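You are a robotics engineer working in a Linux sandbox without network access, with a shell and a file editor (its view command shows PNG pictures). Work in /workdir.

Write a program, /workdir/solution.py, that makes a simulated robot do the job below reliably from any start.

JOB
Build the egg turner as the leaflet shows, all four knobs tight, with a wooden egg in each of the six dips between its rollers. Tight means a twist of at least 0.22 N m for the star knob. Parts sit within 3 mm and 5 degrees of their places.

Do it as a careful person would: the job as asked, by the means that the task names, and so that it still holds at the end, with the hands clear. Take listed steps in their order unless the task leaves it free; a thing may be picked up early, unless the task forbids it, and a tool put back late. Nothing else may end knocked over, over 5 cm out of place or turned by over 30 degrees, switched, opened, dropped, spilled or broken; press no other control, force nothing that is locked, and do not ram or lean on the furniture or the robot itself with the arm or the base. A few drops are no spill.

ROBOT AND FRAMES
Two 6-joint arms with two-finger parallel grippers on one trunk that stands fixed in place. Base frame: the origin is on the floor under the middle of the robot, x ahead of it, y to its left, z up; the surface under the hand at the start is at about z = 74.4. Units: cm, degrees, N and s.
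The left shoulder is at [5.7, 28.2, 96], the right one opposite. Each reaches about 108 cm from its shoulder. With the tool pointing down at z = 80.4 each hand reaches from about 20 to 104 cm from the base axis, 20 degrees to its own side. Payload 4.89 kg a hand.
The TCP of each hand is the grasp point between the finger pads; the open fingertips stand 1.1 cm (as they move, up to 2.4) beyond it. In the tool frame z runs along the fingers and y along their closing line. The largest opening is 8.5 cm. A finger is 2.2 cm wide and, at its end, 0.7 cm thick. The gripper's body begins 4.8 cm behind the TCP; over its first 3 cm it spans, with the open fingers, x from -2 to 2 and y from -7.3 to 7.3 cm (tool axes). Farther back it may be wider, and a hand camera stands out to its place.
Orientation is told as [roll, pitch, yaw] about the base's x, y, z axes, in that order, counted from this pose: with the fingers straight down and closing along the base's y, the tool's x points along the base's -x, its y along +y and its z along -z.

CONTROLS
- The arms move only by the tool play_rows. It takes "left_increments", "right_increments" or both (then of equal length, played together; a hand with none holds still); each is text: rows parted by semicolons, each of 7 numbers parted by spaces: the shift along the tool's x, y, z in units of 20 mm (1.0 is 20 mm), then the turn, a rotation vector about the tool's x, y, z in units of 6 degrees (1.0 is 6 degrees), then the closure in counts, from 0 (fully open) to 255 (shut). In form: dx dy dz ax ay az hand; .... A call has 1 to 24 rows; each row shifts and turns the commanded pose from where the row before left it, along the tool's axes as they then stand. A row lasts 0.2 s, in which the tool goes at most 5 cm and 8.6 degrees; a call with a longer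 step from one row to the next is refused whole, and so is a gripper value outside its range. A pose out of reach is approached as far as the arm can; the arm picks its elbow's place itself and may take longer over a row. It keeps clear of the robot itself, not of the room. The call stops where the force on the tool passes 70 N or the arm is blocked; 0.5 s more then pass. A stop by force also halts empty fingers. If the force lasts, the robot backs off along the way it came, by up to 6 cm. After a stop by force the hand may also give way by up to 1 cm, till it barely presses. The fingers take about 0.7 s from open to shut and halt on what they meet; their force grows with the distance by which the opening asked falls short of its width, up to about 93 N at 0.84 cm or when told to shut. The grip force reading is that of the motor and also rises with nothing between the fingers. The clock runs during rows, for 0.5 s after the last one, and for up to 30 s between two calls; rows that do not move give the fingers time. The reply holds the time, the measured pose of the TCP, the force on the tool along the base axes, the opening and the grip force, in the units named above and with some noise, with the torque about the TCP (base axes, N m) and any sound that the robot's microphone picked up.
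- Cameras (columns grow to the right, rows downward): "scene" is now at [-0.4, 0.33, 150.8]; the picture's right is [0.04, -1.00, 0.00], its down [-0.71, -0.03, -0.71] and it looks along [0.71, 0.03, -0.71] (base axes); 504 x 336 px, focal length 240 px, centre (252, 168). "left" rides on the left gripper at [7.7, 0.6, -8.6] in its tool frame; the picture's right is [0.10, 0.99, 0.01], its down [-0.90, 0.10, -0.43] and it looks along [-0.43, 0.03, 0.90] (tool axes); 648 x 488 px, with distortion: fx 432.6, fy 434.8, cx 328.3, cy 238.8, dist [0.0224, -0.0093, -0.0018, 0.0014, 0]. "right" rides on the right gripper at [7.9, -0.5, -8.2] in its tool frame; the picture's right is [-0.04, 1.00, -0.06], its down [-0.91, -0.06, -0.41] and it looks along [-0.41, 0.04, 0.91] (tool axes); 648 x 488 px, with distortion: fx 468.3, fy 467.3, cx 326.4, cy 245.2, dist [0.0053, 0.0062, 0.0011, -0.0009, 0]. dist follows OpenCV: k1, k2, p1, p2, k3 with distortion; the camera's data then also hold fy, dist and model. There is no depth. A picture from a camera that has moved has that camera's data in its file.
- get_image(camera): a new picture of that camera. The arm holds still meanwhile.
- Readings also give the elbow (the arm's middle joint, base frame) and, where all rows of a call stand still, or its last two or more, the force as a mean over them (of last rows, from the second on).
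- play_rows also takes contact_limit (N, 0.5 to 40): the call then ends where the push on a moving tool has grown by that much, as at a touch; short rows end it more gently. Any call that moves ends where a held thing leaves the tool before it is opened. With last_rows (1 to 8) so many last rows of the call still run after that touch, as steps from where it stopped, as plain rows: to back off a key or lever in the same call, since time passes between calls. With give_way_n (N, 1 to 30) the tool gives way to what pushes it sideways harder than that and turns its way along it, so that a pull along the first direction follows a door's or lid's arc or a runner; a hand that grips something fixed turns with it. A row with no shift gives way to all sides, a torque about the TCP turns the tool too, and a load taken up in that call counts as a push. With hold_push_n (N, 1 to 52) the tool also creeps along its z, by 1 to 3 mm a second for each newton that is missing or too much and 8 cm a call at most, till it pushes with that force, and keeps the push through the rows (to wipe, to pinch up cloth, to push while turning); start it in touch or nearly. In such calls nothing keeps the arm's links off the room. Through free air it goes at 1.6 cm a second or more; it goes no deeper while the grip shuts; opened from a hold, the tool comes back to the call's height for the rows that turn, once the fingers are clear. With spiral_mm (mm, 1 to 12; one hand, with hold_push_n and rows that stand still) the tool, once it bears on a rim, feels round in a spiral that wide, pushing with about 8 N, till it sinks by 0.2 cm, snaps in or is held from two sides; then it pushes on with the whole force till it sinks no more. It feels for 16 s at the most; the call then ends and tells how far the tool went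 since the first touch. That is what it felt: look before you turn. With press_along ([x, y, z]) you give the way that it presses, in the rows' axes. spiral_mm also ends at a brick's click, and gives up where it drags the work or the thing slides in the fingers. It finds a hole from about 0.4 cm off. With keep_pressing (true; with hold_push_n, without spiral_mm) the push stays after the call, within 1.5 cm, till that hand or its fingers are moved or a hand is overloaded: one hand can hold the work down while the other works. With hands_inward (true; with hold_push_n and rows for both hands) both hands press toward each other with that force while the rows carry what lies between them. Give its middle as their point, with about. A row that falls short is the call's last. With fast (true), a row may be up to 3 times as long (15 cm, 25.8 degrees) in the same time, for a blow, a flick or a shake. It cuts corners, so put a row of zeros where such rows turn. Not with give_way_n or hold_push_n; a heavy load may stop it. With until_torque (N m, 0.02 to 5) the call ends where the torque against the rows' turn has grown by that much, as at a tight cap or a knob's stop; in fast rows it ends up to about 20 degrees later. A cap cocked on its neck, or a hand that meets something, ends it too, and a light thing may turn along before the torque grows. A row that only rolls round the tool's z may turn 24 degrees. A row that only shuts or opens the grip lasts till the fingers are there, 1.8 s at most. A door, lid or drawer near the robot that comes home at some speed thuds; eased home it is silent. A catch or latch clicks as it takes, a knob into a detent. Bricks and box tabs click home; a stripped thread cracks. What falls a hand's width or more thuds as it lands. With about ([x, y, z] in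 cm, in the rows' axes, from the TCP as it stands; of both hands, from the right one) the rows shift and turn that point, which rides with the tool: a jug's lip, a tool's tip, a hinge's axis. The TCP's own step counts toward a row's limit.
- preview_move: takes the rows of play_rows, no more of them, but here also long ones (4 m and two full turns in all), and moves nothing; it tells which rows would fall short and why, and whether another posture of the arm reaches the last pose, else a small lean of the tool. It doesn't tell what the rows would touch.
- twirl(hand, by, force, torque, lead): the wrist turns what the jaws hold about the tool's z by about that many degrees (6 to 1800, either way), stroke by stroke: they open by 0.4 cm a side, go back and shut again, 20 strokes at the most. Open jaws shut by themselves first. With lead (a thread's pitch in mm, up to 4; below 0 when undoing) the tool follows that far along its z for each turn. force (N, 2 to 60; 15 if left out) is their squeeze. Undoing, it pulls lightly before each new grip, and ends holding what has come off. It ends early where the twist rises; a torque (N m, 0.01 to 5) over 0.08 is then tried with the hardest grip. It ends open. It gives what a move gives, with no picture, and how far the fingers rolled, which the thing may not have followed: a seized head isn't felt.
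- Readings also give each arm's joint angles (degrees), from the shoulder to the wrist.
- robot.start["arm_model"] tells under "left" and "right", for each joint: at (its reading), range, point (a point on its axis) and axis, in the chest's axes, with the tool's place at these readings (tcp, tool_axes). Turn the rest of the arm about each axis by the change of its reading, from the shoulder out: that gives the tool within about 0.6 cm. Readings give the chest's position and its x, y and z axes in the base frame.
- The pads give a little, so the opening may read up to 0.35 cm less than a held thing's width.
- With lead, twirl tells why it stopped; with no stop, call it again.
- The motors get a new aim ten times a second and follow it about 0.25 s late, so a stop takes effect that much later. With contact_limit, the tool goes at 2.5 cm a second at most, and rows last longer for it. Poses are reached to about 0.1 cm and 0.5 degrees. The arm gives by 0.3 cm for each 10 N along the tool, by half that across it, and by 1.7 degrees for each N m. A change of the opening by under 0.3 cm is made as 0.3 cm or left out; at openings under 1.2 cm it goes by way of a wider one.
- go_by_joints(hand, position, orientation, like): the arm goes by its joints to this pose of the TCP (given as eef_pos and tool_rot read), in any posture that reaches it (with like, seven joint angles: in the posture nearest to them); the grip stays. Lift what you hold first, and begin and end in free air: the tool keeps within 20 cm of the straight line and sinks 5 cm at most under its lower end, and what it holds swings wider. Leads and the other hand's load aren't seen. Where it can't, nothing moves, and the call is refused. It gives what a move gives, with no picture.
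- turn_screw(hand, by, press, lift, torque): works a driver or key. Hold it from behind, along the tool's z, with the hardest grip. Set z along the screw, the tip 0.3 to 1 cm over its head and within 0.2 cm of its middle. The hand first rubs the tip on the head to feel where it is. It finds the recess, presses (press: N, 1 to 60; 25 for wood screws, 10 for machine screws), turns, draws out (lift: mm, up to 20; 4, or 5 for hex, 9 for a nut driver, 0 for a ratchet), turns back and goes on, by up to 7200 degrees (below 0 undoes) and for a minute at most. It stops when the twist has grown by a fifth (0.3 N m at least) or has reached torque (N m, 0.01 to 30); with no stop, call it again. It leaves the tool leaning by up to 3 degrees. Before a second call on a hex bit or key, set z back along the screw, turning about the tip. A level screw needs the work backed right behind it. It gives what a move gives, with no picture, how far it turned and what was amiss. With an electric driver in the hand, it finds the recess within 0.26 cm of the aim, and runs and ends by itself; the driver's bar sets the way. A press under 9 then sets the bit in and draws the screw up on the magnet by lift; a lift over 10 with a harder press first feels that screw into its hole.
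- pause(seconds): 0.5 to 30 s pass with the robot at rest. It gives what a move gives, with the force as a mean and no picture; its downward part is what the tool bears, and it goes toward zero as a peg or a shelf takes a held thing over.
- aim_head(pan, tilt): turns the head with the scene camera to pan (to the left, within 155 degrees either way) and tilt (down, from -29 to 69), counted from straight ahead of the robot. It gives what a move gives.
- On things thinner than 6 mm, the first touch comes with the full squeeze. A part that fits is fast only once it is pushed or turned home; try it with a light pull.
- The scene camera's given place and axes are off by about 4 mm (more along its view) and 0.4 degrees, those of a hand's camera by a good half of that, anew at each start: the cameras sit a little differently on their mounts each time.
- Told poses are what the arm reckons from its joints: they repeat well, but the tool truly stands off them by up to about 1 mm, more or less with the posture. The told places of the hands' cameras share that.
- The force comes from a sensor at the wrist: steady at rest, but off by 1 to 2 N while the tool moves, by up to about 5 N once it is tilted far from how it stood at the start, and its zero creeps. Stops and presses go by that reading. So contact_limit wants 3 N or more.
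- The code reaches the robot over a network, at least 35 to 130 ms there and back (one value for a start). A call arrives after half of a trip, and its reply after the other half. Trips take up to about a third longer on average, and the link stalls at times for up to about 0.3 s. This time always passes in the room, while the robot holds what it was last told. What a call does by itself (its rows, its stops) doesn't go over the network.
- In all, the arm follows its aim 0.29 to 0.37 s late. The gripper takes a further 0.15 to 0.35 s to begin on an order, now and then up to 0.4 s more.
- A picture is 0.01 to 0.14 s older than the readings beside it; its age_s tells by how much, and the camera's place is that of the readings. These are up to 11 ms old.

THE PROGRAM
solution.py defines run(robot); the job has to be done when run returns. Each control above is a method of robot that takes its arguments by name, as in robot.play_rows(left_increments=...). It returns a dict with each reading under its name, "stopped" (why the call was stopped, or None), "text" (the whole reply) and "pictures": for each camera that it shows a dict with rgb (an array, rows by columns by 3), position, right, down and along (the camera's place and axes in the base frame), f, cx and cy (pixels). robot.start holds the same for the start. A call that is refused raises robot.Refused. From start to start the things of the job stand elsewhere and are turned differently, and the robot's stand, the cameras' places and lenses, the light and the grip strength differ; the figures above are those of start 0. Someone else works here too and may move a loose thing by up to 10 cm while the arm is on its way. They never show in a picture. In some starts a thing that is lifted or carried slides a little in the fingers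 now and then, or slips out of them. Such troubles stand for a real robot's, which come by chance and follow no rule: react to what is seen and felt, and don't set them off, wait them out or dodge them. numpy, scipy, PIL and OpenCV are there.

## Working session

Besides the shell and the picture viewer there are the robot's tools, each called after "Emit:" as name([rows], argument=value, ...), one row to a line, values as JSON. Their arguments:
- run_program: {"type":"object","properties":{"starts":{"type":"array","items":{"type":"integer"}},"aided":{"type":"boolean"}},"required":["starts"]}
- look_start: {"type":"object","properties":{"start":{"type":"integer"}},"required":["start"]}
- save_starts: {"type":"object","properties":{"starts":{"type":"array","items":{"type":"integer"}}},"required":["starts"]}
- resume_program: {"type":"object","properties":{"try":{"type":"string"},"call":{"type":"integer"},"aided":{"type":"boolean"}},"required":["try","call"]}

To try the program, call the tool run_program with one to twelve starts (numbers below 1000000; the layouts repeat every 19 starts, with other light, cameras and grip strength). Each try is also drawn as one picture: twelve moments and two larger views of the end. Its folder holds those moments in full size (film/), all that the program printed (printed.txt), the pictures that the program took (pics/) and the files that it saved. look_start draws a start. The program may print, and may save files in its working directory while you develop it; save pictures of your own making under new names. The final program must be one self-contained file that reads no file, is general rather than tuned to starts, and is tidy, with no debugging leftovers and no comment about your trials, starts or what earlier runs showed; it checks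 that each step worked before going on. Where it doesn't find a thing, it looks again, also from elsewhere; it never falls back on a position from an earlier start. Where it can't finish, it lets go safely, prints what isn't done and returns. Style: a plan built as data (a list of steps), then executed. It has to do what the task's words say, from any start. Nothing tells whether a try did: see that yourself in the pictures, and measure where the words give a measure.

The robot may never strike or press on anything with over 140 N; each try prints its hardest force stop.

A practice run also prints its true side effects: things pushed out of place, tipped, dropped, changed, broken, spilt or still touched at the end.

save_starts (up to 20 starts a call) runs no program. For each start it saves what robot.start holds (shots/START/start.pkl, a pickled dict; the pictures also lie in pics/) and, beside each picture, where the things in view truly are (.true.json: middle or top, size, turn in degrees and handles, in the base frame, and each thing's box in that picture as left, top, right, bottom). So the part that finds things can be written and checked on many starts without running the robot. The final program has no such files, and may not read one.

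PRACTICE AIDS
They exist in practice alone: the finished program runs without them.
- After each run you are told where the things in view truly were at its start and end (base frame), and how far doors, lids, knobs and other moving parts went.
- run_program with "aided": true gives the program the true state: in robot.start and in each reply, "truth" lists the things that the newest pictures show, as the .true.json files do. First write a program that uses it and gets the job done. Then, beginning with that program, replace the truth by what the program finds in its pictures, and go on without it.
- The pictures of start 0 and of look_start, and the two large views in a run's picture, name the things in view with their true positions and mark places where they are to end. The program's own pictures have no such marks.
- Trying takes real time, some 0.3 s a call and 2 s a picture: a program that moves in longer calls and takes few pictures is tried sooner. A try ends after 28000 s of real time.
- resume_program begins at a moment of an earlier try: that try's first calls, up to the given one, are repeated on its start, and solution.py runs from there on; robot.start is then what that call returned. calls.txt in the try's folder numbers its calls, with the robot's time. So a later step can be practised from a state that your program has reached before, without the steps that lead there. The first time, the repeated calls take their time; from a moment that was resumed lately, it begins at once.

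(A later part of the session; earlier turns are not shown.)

```bash
cd /workdir && cat src/50_bench.py
```

```text
# ---------------------------------------------------------------- what is where

@dataclass(eq=False)
class Thing:
    kind: Kind
    pose: np.ndarray
    fallen: bool = False  # whether it lies on another face, or on something else than the table

    def shape(self):
        return self.kind.shape.moved(self.pose)

    def middle(self):
        corners = self.kind.shape.corners()
        return carry(self.pose, (corners.min(0) + corners.max(0)) / 2)

    def overlaps(self, other):
        """Whether two finds are of one and the same thing."""
        return all((np.abs(carry(turn(yaw=-yaw_of(pose)), other.middle() - self.middle())[:2]) < self.kind.room).all()
                   for pose in (self.pose, other.pose))


def best_views(views, shape, pose, number):
    """The views that show most of the shape."""
    points = carry(pose, shape.edges[:, :3])[None]
    return sorted(views, key=lambda view: -sample(view.clear, view.project(points)).mean()
                  + 0.005 * np.linalg.norm(place_of(view.pose - pose)))[:number]


class Bench:
    """What is known of the table and the things on it."""

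    def __init__(self):
        self.scale = 1.0
        self.kit = make_kit(self.scale)
        self.board = None
        self.first = None    # where the board stood at first
        self.bare = None     # a map of the distance to anything but bare table
        self.inland = None   # a map of the distance to the table's edge
        self.loose = []      # things on the table, in the base frame
        self.seated = {}     # parts by their seats, in the board's frame

    @property
    def table(self):
        return self.board[2, 3]

    @property
    def back(self):
        """The x beyond which the leaflet stands."""
        return self.first[0, 3] + 11.4 * self.scale

    @property
    def front(self):
        """The middle of the board's near edge, with x pointing across the board."""
        return min((self.board @ turn(yaw=yaw) @ shift(-11.4 * self.scale) for yaw in (90, -90)),
                   key=lambda pose: pose[0, 3])

    def sized(self, seat):
        return shift(*(self.scale * np.array(seat[:3]))) @ turn(yaw=seat[3])

    def place(self, seat):
        return self.board @ self.sized(seat)

    def offset(self, seat):
        """How far a seated part lies off its place, in the seat's axes."""
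        return place_of(inv(self.sized(seat)) @ self.seated[seat].pose)

    def seated_shape(self, without=None):
        return sum((thing.shape() for thing in self.seated.values() if thing is not without), Shape())

    def clutter(self, without=None):
        built = (self.kit["board"].shape + self.seated_shape(without)).bulk().moved(self.board)
        return sum((thing.shape().bulk() for thing in self.loose if thing is not without), built)

    def obstacles(self, without=None):
        leaflet = block(3, 30, -40, 40, 3, 35).moved(shift(self.back, self.first[1, 3], self.table))
        return self.clutter(without) + leaflet

    def summit(self):
        return self.clutter().corners()[:, 2].max()

    def find_board(self, views, height, sized):
        """Search the views for the board; until it is sized, also for its size and the table's height.

        The last two views, which it is fitted to, have to be from one camera.
        """
        kind = self.kit["board"]
        parts = [(tone, round(z + thing.pose[2, 3]), weight / 2, outline @ thing.pose[:2, :2].T + thing.pose[:2, 3])
                 for thing in self.seated.values() for tone, z, weight, outline in thing.kind.patches]
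        places = likely_poses(replace(kind, patches=kind.patches + parts), views, height)
        slack = kind.slack if sized else (1, 1, 0.5, 0, 0, 3, 0.05)
        fits = [fit_shape(kind.shape + self.seated_shape(), pose @ change, views[-2:], slack, (24, 12, 6, 3, 2))
                for pose in itertools.islice(places, 3) for change in kind.tries]
        fit = max((fit for fit in fits if fit.count > 100), key=lambda fit: fit.support, default=None)
        if not fit or fit.support < (0.65 if self.seated else 0.8):
            raise Trouble("the base board was not found")
        self.board = fit.pose
        self.resize(fit.scale)

    def resize(self, factor):
        self.scale *= factor
        if factor != 1:
            self.kit = make_kit(self.scale)

    def calibrate(self, camera, views, board_top):
        """Learn a camera's seat and the kit's size from views of the board, whose top has been felt."""
        for spans in ((16, 8, 4, 3), (4, 3, 2)):
            fit = fit_shape(self.kit["board"].shape, at_height(self.board, board_top - BOARD_TOP * self.scale),
                            views, (1, 1, 0, 0, 0, 3, 0.05, 0.3, 0.3, 0.3, 0.4, 0.4, 0.4), spans)
            self.board, camera.seat = fit.pose, camera.seat @ fit.seat
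            self.resize(fit.scale)
        if fit.support < 0.7:
            raise Trouble("the views of the board do not agree")

    def track_board(self, *choices):
        """Follow the board's small moves, by the first list of views that shows it well.

        The parts on it help to find it, but have some play.
        """
        own, seated = self.kit["board"].shape, self.seated_shape()
        for views in choices:
            whole = max((fit_shape(own + seated, self.board, views, (0.1, 0.1, 0, 0, 0, 0.5), spans)
                         for spans in ((10, 5, 3), (40, 20, 10, 5, 3))), key=lambda fit: fit.support)
            if whole.support > 0.6:
                start = whole.pose if apart(whole.pose, self.board) > 0.2 or angle_between(whole.pose, self.board) > 0.7 else self.board
                fit = fit_shape(own + seated.bulk(), start, views, (0.03, 0.03, 0, 0, 0, 0.1), (6, 3, 2))
                note("board", whole.support, fit.support, fit.count, inv(self.board) @ fit.pose)
                self.board = fit.pose
                return
        raise Trouble("the board is not where it was")

    def check_seat(self, kind, seat, views):
        """Enter a seat as filled or as empty, by what the views show there."""
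        known, home = self.seated.get(seat), self.sized(seat)
        around = (self.kit["board"].shape + self.seated_shape(known)).near(place_of(home), kind.size + 6)
        fit = max((fit_shape(kind.shape + around.moved(inv(start)), self.board @ start, views,
                             (1, 1, 0.02, 0, *kind.slack[4:]), (8, 4, 2))
                   for start in ((known.pose if known else home) @ turn(yaw=yaw) for yaw in kind.ways)),
                  key=lambda fit: fit.support)
        off = place_of(inv(self.board @ home) @ fit.pose)
        note("   seat", kind.name, seat[:2], bool(known), fit.support, fit.count, inv(self.board @ home) @ fit.pose)
        if fit.count < 12:
            return
        if fit.support > (0.5 if known else 0.8) and abs(off[0]) < kind.play + 0.3 and abs(off[1]) < 0.3:
            self.seated[seat] = Thing(kind, inv(self.board) @ fit.pose)
        elif known:
            del self.seated[seat]

    def search(self, kind, views, known, height, pitches, slack):
        """Fit a kind, lying on any face, wherever the views show its colours and nothing is known yet."""
        def possible(pose):
            thing = Thing(kind, pose)
            middle = thing.middle()[None]
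            return on_map(self.inland, middle) > 0 and around.distance(middle) > 0.2 and not any(map(thing.overlaps, known))

        around = self.obstacles()
        places = (pose for pose in likely_poses(kind, views, self.table + kind.rest + height)
                  if possible(pose @ kind.tries[0]))
        for pose in itertools.islice(places, kind.number - len(known) + 3):
            near = best_views(views, kind.shape, pose @ kind.tries[0], 3)
            starts = [pose @ turn(pitch=pitch) @ change for change in kind.tries for pitch in pitches]
            for lie in [turn(), *kind.falls]:
                fit = max((fit_shape(kind.shape, start @ lie, near[:2], slack, (12, 5, 2), start) for start in starts),
                          key=lambda fit: fit.support)
                if fit.support > 0.45 and possible(fit.pose):
                    hiding = around.near(place_of(fit.pose), kind.size + 3).moved(inv(fit.pose))
                    fit = fit_shape(kind.shape + hiding, fit.pose, near, slack, (4, 2), fit.axes)
                    thing = Thing(kind, kind.steadied(fit.pose), fallen=lie[2, 2] < 1)
                    yield fit.support * fit.count / (fit.count + 8) - 0.02 * thing.fallen, thing

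    def find(self, kind, views):
        """Enter the loose things of a kind: first those that lie on the table, then any that lean on others."""
        def surest(least):
            things = list(seated)
            for score, thing in sorted(finds, key=lambda pair: -pair[0]):
                if score > least and len(things) < kind.number and not any(map(thing.overlaps, things)):
                    things.append(thing)
                    thing.score = score
            return things

        def doubt(leaning):
            propped = self.clutter().distance(leaning.shape().edges[:, :3]) < 0.7
            return 0.06 if propped else 0.16

        self.loose = [thing for thing in self.loose if thing.kind is not kind]
        seated = [Thing(kind, self.board @ thing.pose) for thing in self.seated.values() if thing.kind is kind]
        if len(seated) == kind.number:
            return
        finds = list(self.search(kind, views, seated, 0, [0], kind.slack))
        free = np.maximum(kind.slack, (1, 1, 1, 0 if kind.rolls else 5, 5, 5))
        for height in (0, 2, 4, 6):
            if len(surest(0.8)) < kind.number and (kind.falls or kind.rolls):
                finds += [(score - doubt(thing), replace(thing, fallen=True))
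                          for score, thing in self.search(kind, views, surest(0.8), height, [-7, 0, 7], free)]
        self.scored = finds
        self.loose += surest(0.6)[len(seated):]

    def take_stock(self, views):
        """Map the table and find the loose things on it."""
        bare = cv2.medianBlur(np.max([values for values, _ in map_layers(views, TABLE, self.table)], 0), 3) > 0.5
        self.bare = depth_inside(bare)
        _, labels, sizes, _ = cv2.connectedComponentsWithStats(np.uint8(self.bare > 1))
        cells = np.argwhere((labels > 0) & (sizes[labels, cv2.CC_STAT_AREA] > 100 / CELL ** 2))
        top = cv2.fillConvexPoly(np.zeros(bare.shape, np.uint8), cv2.convexHull(np.int32(cells[:, ::-1])), 1)
        self.inland = depth_inside(cv2.dilate(top, np.ones((9, 9))))
        self.loose = []
        for kind in self.kit.values():
            if kind.name != "board":
                self.find(kind, views)


def depth_inside(mask):
    return CELL * cv2.distanceTransform(np.uint8(mask), cv2.DIST_L2, 5)


def on_map(layer, points):
    return sample(layer, ((points[..., :2] - MAP[0, 0]) / CELL)[None, :, ::-1])[0]
```

```bash
cd /workdir && cat src/60_holds.py src/80_plan.py
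```

```text
# ---------------------------------------------------------------- choosing how to hold a part

DETOUR = 5.0         # what it costs to pass a part to the other hand, or to set it down on the way
STAND_OFF = 9.0      # from where one hand comes to take a part from the other
SWING = 7.5          # the angle between the poses of a turning stroke


@dataclass
class Grip:
    """A way to take a part. Its frame lies between the pads, with y along their closing line and z toward the hand."""
    frame: np.ndarray
    width: float
    depth: float         # how far the fingertips pass the frame's origin
    floor: float         # how far their corners may pass it when the hand leans
    cost: float = 0.0
    drop: float = 0.0    # how far over its seat the part is let go, to keep the fingers clear
    leans: range = range(-48, 49, 6)

    def tool(self, scale, lean):
        sine, cosine = np.sin(np.radians(abs(lean))), np.cos(np.radians(lean))
        depth = min(self.depth, (scale * self.floor - 1.1 * sine) / cosine)
        return scaled(self.frame, scale) @ turn(pitch=-lean) @ shift(z=tip_length(scale * self.width) - depth) @ DOWN


@dataclass(eq=False)
class Hold:
    """How a hand holds a part."""
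    arm: Arm
    kind: Kind
    grip: Grip
    tool: np.ndarray           # the tool's pose in the part's frame
    width: float
    origin: np.ndarray = None  # where the part was taken from


@dataclass(eq=False)
class Visit:
    """A hand's coming to a place of a part, to take it from there or to leave it there."""
    hold: Hold
    thing: Thing
    opening: float
    tools: list      # the tool's poses there
    around: Shape
    strain: float    # what the visit costs at least

    @cached_property
    def cost(self):
        room = self.around.distance(np.vstack([carry(tool, gripper_points(self.opening)) for tool in self.tools]))
        return self.strain + 0.5 * ramp(room, 0.8, 0.3) + 2 * ramp(room, 0.3, 0) + 20 * ramp(room, 0, -0.8)


@dataclass
class Transfer:
    """A way to move a thing."""
    taking: Visit
    leaving: Visit
    cost: float
    meeting: np.ndarray = None  # the pose at which the thing changes hands, if it does
    staged: bool = False        # whether it is only set down, to be taken anew


@lru_cache
def gripper_points(opening):
    """Points on the outside of the fingers, the gripper and its camera, in the tool frame."""
    half, tip = opening / 2, tip_length(opening)
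    outline = [(1.1, half, tip), (1.1, half + 0.7, tip), (1.1, half + 1.5, tip - 0.7),
               (1.1, half + 1.6, tip - 2.0), (1.1, half + 1.8, tip - 3.4), (2.0, half + 2.4, tip - 4.8),
               (2.0, half / 2 + 5.2, -4.8), (2.0, 2.5, -4.8), (2.0, 0.0, -4.8)]
    fingers = [(x, side * y, z) for width, y, z in outline for x in (-width, 0, width) for side in (-1, 1)]
    return np.array(fingers + list(itertools.product(np.arange(-8, 11.1, 1.0), (-2, 0, 2), (-8.0, -11.0))))


@lru_cache
def gripper_shape(opening):
    fingers = Shape(solids=[hull(points) for points in finger_solids(opening)])
    return fingers + block(-4.5, 4.5, -5, 5, -30, -6) + block(-8, 11, -2.5, 2.5, -13, -7.5)


def list_holds(bench, arms, kind, grips):
    return [Hold(arm, kind, grip, grip.tool(bench.scale, lean), bench.scale * grip.width)
            for arm in arms for grip in grips for lean in grip.leans]


def list_visits(bench, around, holds, thing, gaps, rise=2.5, sweep=(0,), cost=0.0, seating=False):
    """The visits that the arms can make to a thing, turning it through the sweep and lifting it by the rise."""
    around = around.near(thing.middle(), 25)
    poses = [thing.pose @ turn(yaw=-angle) for angle in sweep]
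    for hold in holds:
        arm, tools = hold.arm, [raised(pose @ hold.tool, seating * hold.grip.drop) for pose in poses]
        tilt = tilt_of(tools[0] @ DOWN)
        if tilt > 55 or not all(arm.reaches(tool) for tool in [raised(tools[0], rise), *tools]):
            continue
        points = gripper_points(hold.width)
        if (carry(tools[0], points)[:, 2] + 0.1 * (points[:, 2] - tip_length(hold.width))).min() > bench.table:
            stretch, (_, _, _, spin) = arm.posture(tools[0])
            strain = (cost + hold.grip.cost + (tilt / 28) ** 2 + seating * 6 * ramp(tilt, 34, 48)
                      + (spin / 280) ** 2 + 0.4 * ramp(stretch, 65, STRETCH))
            for gap in gaps:
                yield Visit(hold, thing, hold.width + 2 * gap, tools, around, strain + max(gaps) - gap)


def direct_transfer(takings, leavings):
    """The easiest transfer with one hand, or None."""
    by_hold = {}
    for leaving in leavings:
        by_hold.setdefault(leaving.hold, []).append(leaving)
    pairs = [(taking, leaving) for taking in takings for leaving in by_hold.get(taking.hold, ())]
    best = None
    for taking, leaving in sorted(pairs, key=lambda pair: pair[0].strain + pair[1].strain):
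        if best and taking.strain + leaving.strain >= best.cost:
            break
        if not best or taking.cost + leaving.cost < best.cost:
            best = Transfer(taking, leaving, taking.cost + leaving.cost)
    return best


def find_meeting(bench, giving, taking):
    """A pose of the part, high over the table, at which both hands can hold it and come and go; or None."""
    def strain(pose):
        if not all(hold.arm.reaches(pose @ hold.tool) for hold in holds):
            return np.inf
        return sum(((hold.arm.posture(pose @ hold.tool)[1] / [180, 100, 66, 200]) ** 2).sum() for hold in holds)

    def way_is_free(pose, hold, other):
        arm, points = hold.arm, gripper_points(hold.width + 2.5)
        solids = (hold.kind.shape + gripper_shape(other.width).moved(other.tool)).moved(pose)
        waiting = pose @ hold.tool @ shift(z=-STAND_OFF)
        return arm.reaches(waiting) and all(arm.reaches(tool) and solids.distance(carry(tool, points)) > 2
                                            for tool in arm.line(arm.rest, waiting, 3))

    holds = giving, taking
    middle = shift(*(-place_of(giving.tool + taking.tool) / 2))
    turns = [turn(*angles) @ middle
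             for angles in itertools.product(range(0, 360, 15), range(-75, 76, 15), range(0, 360, 15))]
    turns = [pose for pose in turns if all(hold.arm.side * hold.arm.wrist(pose @ hold.tool)[1] > 12 for hold in holds)]
    for before in (5, 12, 20):
        for pose in sorted((shift(bench.front[0, 3] - before, 0, 110) @ pose for pose in turns), key=strain)[:10]:
            if strain(pose) < np.inf and way_is_free(pose, giving, taking) and way_is_free(pose, taking, giving):
                return pose
    return None


def relayed_transfer(bench, takings, leavings):
    """The easiest transfer from one hand to the other, or None."""
    def best_of_each_hold(visits):
        likely = sorted(visits, key=lambda visit: visit.strain)[:1500]
        return {visit.hold: visit for visit in sorted(likely, key=lambda visit: -visit.cost)}.values()

    transfers = []
    for taking, leaving in itertools.product(best_of_each_hold(takings), best_of_each_hold(leavings)):
        first, second = taking.hold, leaving.hold
        facing = -first.tool[:3, 2] @ second.tool[:3, 2]
        if (first.arm is not second.arm and facing < 0.93
                and np.linalg.norm(first.arm.wrist(first.tool) - second.arm.wrist(second.tool)) > 28):
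            transfers.append(Transfer(taking, leaving, DETOUR + taking.cost + leaving.cost + 2 * ramp(facing, 0.7, 0.93)))
    transfers = sorted(transfers, key=lambda transfer: transfer.cost)[:3000]
    for transfer in transfers:
        first, second = transfer.taking.hold, transfer.leaving.hold
        points = carry(inv(first.tool) @ second.tool, gripper_points(second.width + 1.5))
        room = gripper_shape(first.width + 0.6).distance(points)
        transfer.cost += 3 * ramp(room, 4, 0) + 3 * ramp(room, 0.3, 0) if room > -0.1 else np.inf
    for transfer in sorted(transfers, key=lambda transfer: transfer.cost)[:40]:
        if transfer.cost < np.inf:
            transfer.meeting = find_meeting(bench, transfer.taking.hold, transfer.leaving.hold)
            if transfer.meeting is not None:
                return transfer
    return None


def easiest(*transfers):
    return min(filter(None, transfers), key=lambda transfer: transfer.cost, default=None)


def free_spots(bench, kind):
    """Poses at which a thing could be set down, those nearest to the robot's middle first."""
    points = kind.shape.edges[::10, :3]
    spots = [shift(x, y, bench.table + kind.rest) @ turn(yaw=yaw)
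             for x, y in MAP[::12, ::12][bench.bare[::12, ::12] > 2.5] for yaw in range(0, 360, 45)]
    spots = [spot for spot in spots if on_map(bench.bare, carry(spot, points)).min() > 1.5]
    if len(bench.seated) < 2:
        spots += [bench.place((0, ROLLER_ROW, BOARD_TOP, yaw)) for yaw in (0, 180)]
    return sorted(spots, key=lambda spot: spot[0, 3] + abs(spot[1, 3]))


def choose_transfer(bench, arms, step, seat, things, misses):
    """The easiest way to bring one of the things to the seat, or None. Tool poses that missed before are shunned."""
    def takings_of(thing):
        return list(list_visits(bench, bench.obstacles(thing), holds + rescues, thing, (0.3, 0.55)))

    def any_transfer(ends):
        direct = direct_transfer(takings, ends)
        return direct if direct and direct.cost < DETOUR else easiest(direct, relayed_transfer(bench, takings, ends))

    kind, around = bench.kit[step.kind], bench.obstacles()
    holds, rescues = (list_holds(bench, arms, kind, grips) for grips in (step.grips, step.rescues))
    takings = sum(map(takings_of, things), [])
    for visit, miss in itertools.product(takings, misses):
        visit.strain += 3 * (apart(visit.tools[0], miss) < 1.5 and angle_between(visit.tools[0], miss) < 25)
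    leavings = [visit for change, cost in step.turns
                for visit in list_visits(bench, around, holds, Thing(kind, bench.place(seat) @ change), (0.3,),
                                         step.hover * bench.scale, step.sweep, cost, seating=True)]
    best = any_transfer(leavings)
    if kind.rolls or best and best.cost < DETOUR + 2:
        return best
    stops = []
    for spot in free_spots(bench, kind)[:16]:
        onward = direct_transfer(takings_of(Thing(kind, spot)), leavings)
        if onward and onward.cost < DETOUR + 1:
            stops += list_visits(bench, around, holds, Thing(kind, spot, fallen=True), (0.3,), cost=onward.cost + 2)
    staged = any_transfer(stops)
    return easiest(best, staged and replace(staged, staged=True))


def choose_visit(bench, arms, grips, seat, spans=(0,)):
    """The easiest visit to a seated part, to turn it clockwise through one of the spans."""
    seated = bench.seated[seat]
    holds, around = list_holds(bench, arms, seated.kind, grips), bench.obstacles(seated)
    visits = [visit for span in spans
              for visit in list_visits(bench, around, holds, Thing(seated.kind, bench.board @ seated.pose), (0.3, 0.6),
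                                       sweep=np.arange(0, span + 1, SWING), cost=-span / 100)]
    if not visits:
        raise Trouble(f"the {seated.kind.name} is out of reach")
    return min(sorted(visits, key=lambda visit: visit.strain)[:200], key=lambda visit: visit.cost)


def choose_rest(bench, hold):
    """Where a held part can be set down: where it came from, or else on a free spot."""
    return next((spot for spot in [hold.origin, *free_spots(bench, hold.kind)]
                 if tilt_of(spot @ hold.tool @ DOWN) < 60 and hold.arm.reaches(spot @ hold.tool)), levelled(hold.origin))


# ---------------------------------------------------------------- the plan

@dataclass(eq=False)
class Step:
    text: str
    kind: str
    seats: list               # x, y, z and yaw in the board's frame
    order: tuple              # the seats are filled in this direction (x and y of the base frame)
    turns: list               # the turns at which the part fits its seat, each with how much it is disliked
    hover: float              # the height over the seat at which the part is still free
    squeeze: float            # by how much the opening asked falls short of the part's width
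    grips: list
    rescues: list = ()        # more grips, for a part that lies on another face
    shifts: str = ""          # the kind of seated part that this step may shift
    leeway: float = np.inf    # how far off its place, lengthwise, the part may be left
    sweep: tuple = (0,)       # the angles through which the part is turned as it is seated
    lower: callable = Job.lower
    finish: callable = None


def side_grips(costs, z, width, depth, floor, drop=0.0, roll=0):
    """Grips across a long part, best with the camera over its nearer end."""
    return [Grip(shift(end * x, 0, z) @ turn(roll=roll) @ turn(yaw=yaw), width, depth, floor,
                 cost + (1.5 if (end < 0) != (yaw == 0) else 0), drop)
            for x, cost in costs.items() for end in (-1, 1) for yaw in (0, 180)]


def round_grips(places, rolls, width, depth, floor, drop=0.0):
    """Grips across a round part, best from straight above."""
    return [Grip(shift(x) @ turn(roll=roll) @ turn(yaw=yaw), width, depth, floor, abs(roll) / 30, drop)
            for x in places for roll in rolls for yaw in (0, 180)]


BOTH_WAYS = [(turn(), 0.0), (turn(yaw=180), 0.0)]
ROWS = (PLAIN_ROW, POST_ROW)
ROLLS = (0, -16, 16, -8, 8)

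PLAN = [
    Step("two rails over the studs, notches up", "rail",
         seats=[(0, y, BOARD_TOP, 0) for y in ROWS], order=(1, 0), turns=BOTH_WAYS, hover=6.3, squeeze=1.0,
         grips=side_grips({7.6: 0, 11.4: 0.5, 5.2: 0.7, 1.0: 2}, 2.6, 1.8, 1.0, 1.3),
         rescues=[*side_grips({6.2: 0, 12: 1, 0.1: 0}, 1.8, 3.6, 0.6, 0.65, roll=90),
                  *side_grips({6.2: 0, 12: 1, 0.1: 0}, 1.8, 3.6, 0.6, 0.65, roll=-90),
                  *side_grips({6.2: 0, 12: 1, 0.1: 0}, 1.0, 1.8, 1.0, 1.3, roll=180)]),
    Step("four rollers in the notches, wheels by the posts", "roller",
         seats=[(x, ROLLER_ROW, AXLE_HEIGHT, 90) for x in NOTCHES], order=(0, -1),
         turns=[(turn(roll=roll), 0.0) for roll in ROLLS], hover=3.2, squeeze=0.8,
         grips=round_grips((-WAIST, WAIST), ROLLS, 3.63, 0.9, 1.4), leeway=0.17),
    Step("two keeper strips over the studs", "strip",
         seats=[(0, y, RAIL_TOP, 0) for y in ROWS], order=(1, 0), turns=BOTH_WAYS, hover=2.7, squeeze=1.0,
         grips=[*side_grips({6.2: 0, 0.1: 2}, 0.55, 1.8, 0.35, 0.35, drop=0.6),
                *side_grips({13.0: 0.5}, 0.55, 1.8, 0.35, 0.35)],
         rescues=side_grips({6.2: 0, 12: 1, 0.1: 0}, 0.55, 1.1, 0.6, 0.65, roll=90), shifts="roller"),
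    Step("four star knobs, tight", "knob",
         seats=[(x, y, STRIP_TOP, 0) for x in (-STUD_X, STUD_X) for y in ROWS], order=(-1, -2),
         turns=[(turn(yaw=yaw), 0.0) for yaw in range(0, 360, 30)], hover=1.8, squeeze=1.0,
         grips=[Grip(shift(z=1.8) @ turn(yaw=yaw), 3.0 if yaw % 60 else 2.65, 0.65, 1.1, yaw % 60 / 15)
                for yaw in range(0, 360, 30)],
         rescues=[*(Grip(shift(z=-0.2) @ turn(0, 90, yaw), 1.8, 0.8, 1.0, leans=(0,)) for yaw in range(0, 360, 30)),
                  *(Grip(shift(z=0.35) @ turn(180, 0, yaw), 1.8, 0.6, 0.7) for yaw in range(30, 360, 60))],
         shifts="roller", sweep=(0, 30, 60), lower=Job.start_thread, finish=Job.tighten),
    Step("the push bar in the posts, handle up", "bar",
         seats=[(0, BAR_ROW, 6.2, 0)], order=(1, 0), turns=BOTH_WAYS, hover=2.1, squeeze=0.8,
         grips=[*side_grips({3.2: 0, 10.2: 0.8}, 0.6, 1.2, 0.45, 0.45),
                *(Grip(shift(z=2.3) @ turn(yaw=yaw), 1.62, 0.5, 0.95, 1.0) for yaw in (90, -90))],
         rescues=[grip for roll in (90, -90, 180) for grip in side_grips({4.5: 0, 10.2: 1}, 0.6, 1.2, 0.6, 0.8, roll=roll)],
         shifts="roller", leeway=0.17),
    Step("an egg in each dip", "egg",
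         seats=[(x, ROLLER_ROW + y + 0.22, AXLE_HEIGHT + 1.7, 90) for x in (-6.2, 0, 6.2) for y in (-WAIST, WAIST)],
         order=(-4, -1), turns=[(turn(roll, 0, yaw), yaw / 90) for roll in ROLLS[:3] for yaw in (0, 180)],
         hover=2.5, squeeze=0.5, shifts="bar",
         grips=[*round_grips((-0.25,), ROLLS[:3], 3.96, 0.85, 1.0, drop=1.05),
                *(Grip(turn(yaw=yaw), 5.28, 0.85, 1.0, 3.0, drop=0.5) for yaw in (90, -90))]),
]


def run(robot):
    job = Job(robot)
    try:
        job.carry_out(PLAN)
    finally:
        job.stand_down()
    undone = PLAN if job.bench.bare is None else dict.fromkeys(step for _, step, _ in job.tasks(PLAN))
    print("\n".join(f"Not done: {step.text}." for step in undone) or "The egg turner is built and loaded.")
```

```bash
cd /workdir && cat src/70_job.py
```

```text
# ---------------------------------------------------------------- the job

TABLE_HEIGHT = 74.4      # roughly; the true height is felt
LONGEST_DRAW = 4.2       # by which the board may be drawn nearer
SNUG = 0.12              # N m at which a knob begins to bear
TIGHT = 0.28             # N m; the mean of four readings has to pass it, well over the 0.22 that is asked
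THREAD_LEAD, LONGEST_THREAD = 0.1, 1.1
PATIENCE = 6             # setbacks in a row
MOST_ROUNDS = 70         # tasks and setbacks in all
OVERVIEW = [(56, 42, 0), (68, 52, 12), (66, 26, 12), (58, 5, 3)]   # x, y to the arm's side, lean
BOARD_VIEWS = [(-1, -4, 0, 70), (-5, 0, 8, 0), (2, 10, 5, -90)]    # the same from the board's front, and yaw
NEAR_MISSES = [(0, 0), (0, 0), (1, 0), (-1, 0), (0, 1), (0, -1)]   # where to try next, in steps of 1.3 mm


class Job:
    """The robot at work."""

    def __init__(self, robot):
        link = Link(robot)
        self.arms = [Arm(link, name) for name in ("right", "left")]
        self.bench = Bench()
        self.setbacks = 0        # since the last task that went well
        self.misses = []         # tool poses at which nothing could be taken
        self.nudges = Counter()
        self.finished = set()    # the seats of the tight knobs
        self.drawn = False       # whether the board has been drawn nearer

    # moving about

    def other(self, arm):
        return self.arms[arm is self.arms[0]]

    def route(self, arm, target):
        """Waypoints that lead over everything on the table and swing clear of the leaflet."""
        if self.bench.first is None:
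            return [target]
        points = gripper_points(arm.asked)
        if arm.hold:
            points = np.vstack([points, carry(inv(arm.hold.tool), arm.hold.kind.shape.corners())])
        swept = np.vstack([points @ pose[:3, :3].T for pose in [arm.aim, *arm.path([target], 4.5)]])
        height = self.bench.summit() + 2 - swept[:, 2].min()
        start, end = (at_height(pose, max(pose[2, 3], height)) for pose in (arm.aim, target))
        if angle_between(start, end) < 3 and apart(start, end) < 4:
            return [start, end, target]
        limit = self.bench.back - swept[:, 0].max()
        return [start, *(shift(min(0, limit - pose[0, 3])) @ pose for pose in (start, end)), end, target]

    def park(self, arm):
        if apart(arm.aim, arm.rest) > 1 and not arm.pressing:
            arm.go(*self.route(arm, arm.rest))

    def travel(self, arm, target):
        self.park(self.other(arm))
        arm.go(*self.route(arm, target), step=3.0 if arm.hold else 4.5)

    # looking

    def look_from(self, arm, poses):
        views = []
        for pose in poses:
            self.travel(arm, pose)
            views.append(arm.look())
        return views

    def overview(self, arm):
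        """Views of the arm's half of the table; after each setback, from other places."""
        elsewhere = shift(*(4 * ring(5)[2 * self.setbacks % 5] * (self.setbacks > 1)))
        return self.look_from(arm, [elsewhere @ stance(x, arm.side * y, 112, lean) for x, y, lean in OVERVIEW])

    def board_views(self, arm):
        return self.look_from(arm, [self.bench.front @ stance(x, arm.side * y, 26, lean, arm.side * yaw)
                                    for x, y, lean, yaw in BOARD_VIEWS])

    def near_views(self, point):
        arm = max(self.arms, key=lambda arm: arm.side * point[1])
        return self.look_from(arm, [shift(*point) @ turn(yaw=yaw) @ stance(-6, 0, 13, 15) for yaw in (-65, 0, 65)])

    def touch_board(self, arm, x, y):
        """Set shut fingers on the board, x from its front and y to the arm's side. Gives the height of its top."""
        spot = self.bench.front @ scaled(stance(x, y * arm.side, BOARD_TOP), self.bench.scale)
        spot = arm.within_reach(raised(spot, tip_length(0) + 3))
        arm.asked = 0
        self.travel(arm, spot)
        if not arm.feel(raised(spot, -5.5), 4, step=0.15):
            raise Trouble("the board was not felt where it was seen")
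        return arm.pose[2, 3] - tip_length(0)

    def survey(self):
        """Find the board, learn both cameras on it, and find the loose things."""
        bench, views, boards = self.bench, {}, {}
        for arm in self.arms:
            self.free_hand(arm)
        for arm in self.arms:
            arm.camera = Camera()
            views[arm] = self.overview(arm)
            arm.camera.table = table_colour(views[arm])
        bench.find_board([view for wide in views.values() for view in wide[-2:]], TABLE_HEIGHT, sized=False)
        bench.first = bench.board
        for arm in self.arms[::-1]:
            top = self.touch_board(arm, 3.5, 1.0)
            self.free_hand(arm)
            views[arm] += self.board_views(arm)
            bench.calibrate(arm.camera, views[arm][-5:], top)
            boards[arm] = bench.board
        for arm in self.arms:
            arm.camera.bias = shift(*place_of(bench.board - boards[arm]))
            arm.aim = arm.camera.bias @ arm.aim
        bench.take_stock(sum(views.values(), []))

    def take_stock(self, step):
        """After a setback: free the hands and see anew where everything is."""
        bench, kind = self.bench, self.bench.kit[step.kind]
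        for arm in sorted(self.arms, key=lambda arm: bool(arm.hold)):
            self.free_hand(arm)
        wide = [self.overview(arm) for arm in self.arms]
        try:
            bench.track_board([views[-1] for views in wide])
        except Trouble:
            bench.find_board(wide[0][-2:] + wide[1][-2:], bench.table, sized=True)
        close = self.board_views(self.arms[1])
        bench.track_board(close)
        self.check_seats(step, close)
        for seat in set(step.seats) - set(bench.seated):
            bench.check_seat(kind, seat, close)
        before, views = bench.loose, wide[0] + wide[1] + close
        bench.take_stock(views)
        moved = [thing for thing in bench.loose if thing.kind is kind
                 and not any(apart(thing.pose, old.pose) < 0.4 for old in before)]
        if moved:
            bench.find(kind, views + [view for thing in moved for view in self.near_views(thing.middle())])
        note("stock", [(t.kind.name, t.score, t.fallen, t.pose) for t in bench.loose if t.kind is kind], len(bench.loose))

    def check_seats(self, step, views):
        """Check the seated parts that the step may have shifted."""
        for seat, thing in list(self.bench.seated.items()):
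            if thing.kind.name in (step.kind, step.shifts) and seat not in self.finished:
                self.bench.check_seat(thing.kind, seat, views)

    def review(self, step, arm):
        """Look the turner over after a piece of work."""
        bench, count = self.bench, len(self.bench.seated)
        views = self.look_from(arm, [bench.front @ stance(2, 0, 29, 14)])
        bench.track_board(views)
        self.check_seats(step, views)
        if len(bench.seated) < count:
            raise Trouble("a part is not in its seat")

    # taking and letting go

    def follow(self, thing, view):
        """Update a loose thing's pose from a view."""
        hiding = self.bench.clutter(thing).near(thing.middle(), thing.kind.size).moved(inv(thing.pose))
        slack = np.array(thing.kind.slack) / 8
        fit = fit_shape(thing.kind.shape + hiding, thing.pose, [view], slack, axes=levelled(thing.pose))
        note("follow", thing.kind.name, fit.support, fit.count, inv(thing.pose) @ fit.pose)
        if fit.support < 0.55:
            raise Trouble(f"the {thing.kind.name} is no longer where it was")
        thing.pose = fit.pose

    def grasp(self, hold, pose, squeeze):
        """Feel the way to the part at this pose and close the fingers on it; draw back if it isn't there."""
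        arm, start, opening = hold.arm, hold.arm.aim, hold.arm.asked
        if not arm.feel(pose @ hold.tool, 6, step=0.35):
            width = arm.grip(hold.width - squeeze)
            note("width", width, hold.width)
            if -0.35 < width - hold.width < 0.45:
                return
            arm.grip(opening)
        note("missed", inv(pose @ hold.tool) @ arm.pose)
        arm.go(start, step=1.0)
        raise Trouble(f"the {hold.kind.name} could not be gripped")

    def take(self, step, visit):
        hold, arm, thing = visit.hold, visit.hold.arm, visit.thing
        self.misses.append(visit.tools[0])
        self.travel(arm, backed(thing.pose @ hold.tool, 11))
        self.follow(thing, arm.look())
        arm.asked = visit.opening
        arm.go(backed(thing.pose @ hold.tool, 11), backed(thing.pose @ hold.tool, 3.5), step=1.5)
        self.follow(thing, arm.look())
        arm.go(backed(thing.pose @ hold.tool, 3.0))
        self.grasp(hold, thing.pose, step.squeeze)
        self.misses.pop()
        self.bench.loose.remove(thing)
        arm.hold, hold.origin = hold, thing.pose
        arm.go(raised(arm.aim, 3), step=0.8)

    def hand_over(self, step, transfer):
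        """Pass the held part to the other hand."""
        giving, taking = transfer.taking.hold, transfer.leaving.hold
        giver, taker = giving.arm, taking.arm

        def waiting():
            return giver.pose @ inv(giving.tool) @ taking.tool @ shift(z=-STAND_OFF)

        self.travel(giver, transfer.meeting @ giving.tool)
        self.inspect(giving)
        taker.asked = taking.width + min(3.0, taking.kind.size)
        taker.go(waiting(), step=3.0)
        self.check_hold(giving, self.look_across(giver), (0.05, 0.05, 0.02, 0, 0.3, 0))
        self.grasp(taking, giver.pose @ inv(giving.tool), step.squeeze)
        if taker.opening - taking.width < giver.opening - giving.width - 0.12:
            taker.grip(taking.width + 1.5)
            taker.go(waiting(), taker.rest, step=2.0)
            raise Trouble(f"the other hand got no firm hold of the {taking.kind.name}")
        giver.hold, taker.hold, taking.origin = None, taking, giving.origin
        giver.grip(giving.width + 0.8)
        giver.go(giver.aim @ shift(z=-STAND_OFF), step=1.0)
        giver.go(giver.rest, step=3.0)
        giver.grip(WIDE_OPEN)

    def let_go(self, arm, opening):
        arm.hold = None
        arm.grip(opening)
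        arm.go(backed(arm.aim, 4), step=1.0)
        arm.asked = WIDE_OPEN
        arm.go(raised(arm.aim, 5), step=1.5)

    def set_down(self, arm, spot):
        hold = arm.hold
        self.travel(arm, raised(spot @ hold.tool, 4))
        arm.feel(raised(spot @ hold.tool, -0.6), 5, step=0.2)
        self.let_go(arm, hold.width + 0.7)

    def free_hand(self, arm):
        """Set down what the hand holds, and take it clear of the work."""
        if arm.hold:
            self.set_down(arm, choose_rest(self.bench, arm.hold))
        elif arm.asked == 0:
            arm.pressing = False
            arm.go(raised(arm.aim, 11), step=1.5)
        elif arm.asked < WIDE_OPEN and arm.aim[2, 3] < self.bench.summit() + 8:
            self.let_go(arm, arm.opening + 0.8)
        arm.asked = WIDE_OPEN

    # seating

    def check_hold(self, hold, view, slack):
        """Correct the hold by a view of the held part, and leave the part out of that view."""
        shape, tool = hold.kind.shape.moved(inv(hold.tool)), hold.arm.pose
        fit = fit_shape(shape, tool, [view], slack)
        if fit.support < 0.75:
            slack = np.maximum(slack, (0, 0, 0.05, 0, 0, 0))
            slid = max((fit_shape(shape, tool @ shift(x) @ turn(pitch=pitch), [view], slack)
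                        for x in np.arange(-0.9, 1, 0.3) for pitch in ((-12, -6, 0, 6, 12) if slack[4] else (0,))),
                       key=lambda fit: fit.support * fit.count)
            fit = slid if slid.support > fit.support + 0.15 else fit
        note("in hand", fit.support, fit.count, inv(tool) @ fit.pose)
        if fit.support > 0.45 and fit.count > 15:
            hold.tool, tool = hold.tool @ inv(fit.pose) @ tool, fit.pose
        view.cover([carry(tool, shape.corners())])

    def look_across(self, arm):
        """A view of what the arm holds, from the other hand."""
        view = self.other(arm).look()
        body = np.vstack([gripper_points(arm.opening), gripper_points(WIDE_OPEN) - [0, 0, 15]])
        view.cover([carry(arm.pose, body)])
        return view

    def inspect(self, hold):
        """See from both hands how a held part sits in the fingers. Gives the two views."""
        across, before = self.look_across(hold.arm), hold.tool
        if hold.kind.size > 5:
            self.check_hold(hold, across, (0.1, 0.1, 0.1, 0, 2, 0))
            hold.tool = before @ turn(pitch=rotation_vector(inv(before) @ hold.tool)[1])
        own = hold.arm.look()
        self.check_hold(hold, own, hold.kind.held)
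        return own, across

    def line_up(self, step, hold, goal):
        """Bring the held part over its goal on the board, by views that show both."""
        arm, bench = hold.arm, self.bench

        def over(height):
            return raised(bench.board @ goal @ hold.tool, height)

        aside = 3 * unit(over(0)[:3, 0] * [1, 1, 0])
        self.travel(arm, shift(*aside * (aside[0] < 1.5)) @ over(17 - goal[2, 3]))
        own, across = self.inspect(hold)
        bench.track_board([own], [own, across])
        if apart(arm.within_reach(over(0)), over(0)) > 0.2:
            raise Trouble(f"the {hold.kind.name} cannot be seated as it is held")
        arm.go(over(14 - goal[2, 3]), over(step.hover * bench.scale), step=1.5)
        self.check_hold(hold, arm.look(), Kind.held)
        arm.go(over(step.hover * bench.scale))

    def lower(self, hold, goal):
        """Lower the held part by feel; tells whether it got home."""
        arm, home, drop = hold.arm, goal @ hold.tool, hold.grip.drop
        for force in (5, 10):
            touched = arm.feel(raised(home, drop or -0.4), force, step=0.2)
            note("lowered", touched, arm.pose[2, 3] - home[2, 3])
            if arm.pose[2, 3] < home[2, 3] + drop + 0.45:
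                return True
        return False

    def start_thread(self, hold, goal):
        """Set the held knob on its stud and turn it a little; tells whether it then resists a light pull."""
        arm, home = hold.arm, goal @ hold.tool
        free = arm.load()[0]
        arm.feel(raised(home, 0.4), 4, step=0.1)
        note("felt", (arm.aim - home)[2, 3])
        if (arm.aim - home)[2, 3] > 0.7 * self.bench.scale:  # it bears on the stud's end
            arm.play([arm.aim] * 2, hold_push_n=8, spiral_mm=4)
            note("spiral", inv(home) @ arm.pose)
        arm.play([raised(goal, -0.08) @ turn(yaw=-SWING * k) @ inv(goal) @ arm.aim for k in range(9)])
        start = arm.pose
        note("touch", (start - home)[2, 3])
        for pull in (0.1, 0.2, 0.3):
            arm.play([at_height(arm.aim, start[2, 3] + pull)])
            force = arm.load()[0] - free
            note("pull", (arm.pose - home)[2, 3], force)
            if force < -1.8:
                arm.play([raised(arm.aim, -pull)])
                return True
        return False

    def draw_board(self, arm):
        """Draw the board toward the robot by the rail in the hand, as far as the table is bare."""
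        bench, way, self.drawn = self.bench, 0.5, True
        across = np.linspace(-16, 16, 65) * bench.scale
        while way < LONGEST_DRAW and on_map(bench.bare, carry(bench.front, [(-way - 0.5, y, 0) for y in across])).min() > 0.1:
            way += 0.1
        start = arm.pose
        arm.feel(shift(*(-way * bench.front[:3, 0])) @ arm.aim, 20, step=0.4)
        bench.board = shift(*place_of(arm.pose - start)[:2]) @ bench.board
        note("draw", way, apart(start, arm.pose))

    # the tasks

    def mount(self, step, seat):
        """Bring a loose part to its seat; one that has fallen goes first."""
        bench, kind = self.bench, self.bench.kit[step.kind]
        things = [thing for thing in bench.loose if thing.kind is kind]
        choices = (choose_transfer(bench, self.arms, step, seat, some, self.misses)
                   for some in ([thing for thing in things if thing.fallen], things) if some)
        transfer = next(filter(None, choices), None)
        if not transfer:
            raise Trouble(f"no {kind.name} was found that can be taken")
        hold, arm = transfer.leaving.hold, transfer.leaving.hold.arm
        goal = inv(bench.board) @ transfer.leaving.thing.pose
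        note("hold", kind.name, seat, arm.name, hold.tool @ DOWN, transfer.cost, transfer.meeting)
        self.take(step, transfer.taking)
        if transfer.meeting is not None:
            self.hand_over(step, transfer)
        if transfer.staged:
            self.set_down(arm, transfer.leaving.thing.pose)
            bench.loose.append(transfer.leaving.thing)
            return
        for x, y in 0.13 * np.array(NEAR_MISSES):
            self.line_up(step, hold, goal @ shift(x, y))
            height = arm.aim[2, 3]
            if step.lower(self, hold, bench.board @ goal @ shift(x, y)):
                break
            if arm.feel(at_height(arm.aim, height), 8, step=0.2):
                break  # it sticks on its studs; the review tells whether it then slides home
        else:
            raise Trouble(f"the {kind.name} does not go into its seat")
        if not self.drawn:
            self.draw_board(arm)
        left = inv(bench.board) @ arm.pose @ inv(hold.tool) if step.finish else goal
        bench.seated[seat] = Thing(kind, levelled(left))
        self.let_go(arm, transfer.leaving.opening)
        self.review(step, arm)

    def nudge(self, step, seat):
        """Slide a seated part lengthwise to its place."""
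        bench = self.bench
        self.nudges[seat] += 1
        visit = choose_visit(bench, self.arms, step.grips, seat)
        arm, move = visit.hold.arm, -bench.offset(seat)[0] * bench.place(seat)[:3, 0]
        note("nudge", step.kind, seat, bench.offset(seat), arm.name, visit.cost)
        self.grasp(visit.hold, self.come_to(visit)[0] @ inv(visit.hold.tool), step.squeeze)
        arm.feel(shift(*move) @ arm.aim, 15, step=0.1)
        bench.seated[seat].pose = shift(*(move @ bench.board[:3, :3])) @ bench.seated[seat].pose
        self.let_go(arm, visit.opening)
        self.review(step, arm)

    def come_to(self, visit):
        """Come over a seated part, with a last look at the board. Gives the visit's poses, moved with the board."""
        arm, before = visit.hold.arm, self.bench.board
        self.travel(arm, raised(visit.tools[0], 11))
        own = arm.look()
        self.bench.track_board([own], [own, self.look_across(arm)])
        tools = [self.bench.board @ inv(before) @ tool for tool in visit.tools]
        arm.asked = visit.opening
        arm.go(raised(tools[0], 11), raised(tools[0], 3), step=1.5)
        return tools

    def turn_knob(self, arm, stroke, idle, twists):
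        """Turn the gripped knob through a stroke; tells whether it got tight.

        Once it resists, it is turned bit by bit, and the twist after each bit is added to twists.
        """
        ahead = stroke[1:]
        while ahead:
            if twists and max(twists[-4:]) >= SNUG:
                arm.play([ahead.pop(0)])
                twists.append(arm.load()[1] - idle)
                note("   torque", twists[-1])
            elif arm.play(ahead[::-2][::-1], until_torque=SNUG):
                twists.append(SNUG)
                note("   torque", "stop")
                ahead = ahead[np.argmin([angle_between(pose, arm.aim) for pose in ahead]) + 1:]
            else:
                break
            if sum(twists[-4:]) / 4 > TIGHT:
                return True
            if sum(torque > SNUG for torque in twists) > 20:
                raise Trouble("the knob does not get tight")
        return False

    def tighten(self, step, seat):
        """Run a knob down and tighten it by the torque at the wrist, while the other hand holds the board down."""
        bench = self.bench
        arm = max(self.arms, key=lambda arm: arm.side * (bench.place(seat) - bench.board)[1, 3])
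        visit = choose_visit(bench, [arm], step.grips, seat, (180, 120, 60))
        hold, helper, height = visit.hold, self.other(arm), bench.offset(seat)[2]
        note("stroke", arm.name, len(visit.tools), hold.tool @ DOWN, visit.cost, height)
        self.touch_board(helper, 10, 14.5)
        helper.press(15)
        visit.opening = hold.width + 1.2
        knob = self.come_to(visit)[0] @ inv(hold.tool)
        angles = np.arange(2 * len(visit.tools) - 1) * SWING / 2
        idle, twists = [arm.load()[1]], []
        self.grasp(hold, knob, step.squeeze)
        for sunk in np.arange(0, LONGEST_THREAD, THREAD_LEAD * angles[-1] / 360):
            stroke = [raised(knob, -min(sunk, height)) @ turn(yaw=-angle) @ hold.tool for angle in angles]
            bench.seated[seat].pose = inv(bench.board) @ stroke[0] @ inv(hold.tool)
            if self.turn_knob(arm, stroke, np.mean(idle[-8:]), twists):
                break
            arm.grip(visit.opening)
            arm.play(stroke[::-4], fast=True)
            arm.recount()
            idle.append(arm.reading("ft_torque")[2])
            if arm.grip(hold.width - step.squeeze, stroke[0]) < hold.width - 0.4:
                raise Trouble("the knob is off its stud")
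        else:
            raise Trouble("the knob does not get tight")
        note("tight", height - sunk, arm.opening, np.std(idle))
        self.finished.add(seat)
        self.let_go(arm, visit.opening)
        self.free_hand(helper)
        self.review(step, arm)

    def tasks(self, plan):
        """What is still to be done, in order."""
        bench = self.bench
        for step in plan:
            for seat in sorted(step.seats, key=lambda seat: bench.place(seat)[:2, 3] @ step.order):
                if seat not in bench.seated:
                    yield Job.mount, step, seat
                elif abs(bench.offset(seat)[0]) > step.leeway and self.nudges[seat] < 4:
                    yield Job.nudge, step, seat
                elif step.finish and seat not in self.finished:
                    yield step.finish, step, seat

    def carry_out(self, plan):
        """Work through the plan. After a setback, look at everything anew and go on from there."""
        step = plan[0]
        for _ in range(MOST_ROUNDS):
            try:
                if self.bench.bare is None:
                    self.survey()
                elif self.setbacks:
                    self.take_stock(step)
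                tasks = list(self.tasks(plan))
                if not tasks:
                    return
                task, step, seat = tasks[0]
                task(self, step, seat)
                self.setbacks = 0
            except Trouble as trouble:
                print(f"Setback: {trouble}.")
                self.setbacks += 1
                if self.setbacks > PATIENCE:
                    return

    def stand_down(self):
        """Let go safely and take the hands clear."""
        for action, arm in itertools.product((self.free_hand, self.park), self.arms):
            try:
                action(arm)
            except Trouble as trouble:
                print(f"Setback: {trouble}.")
```

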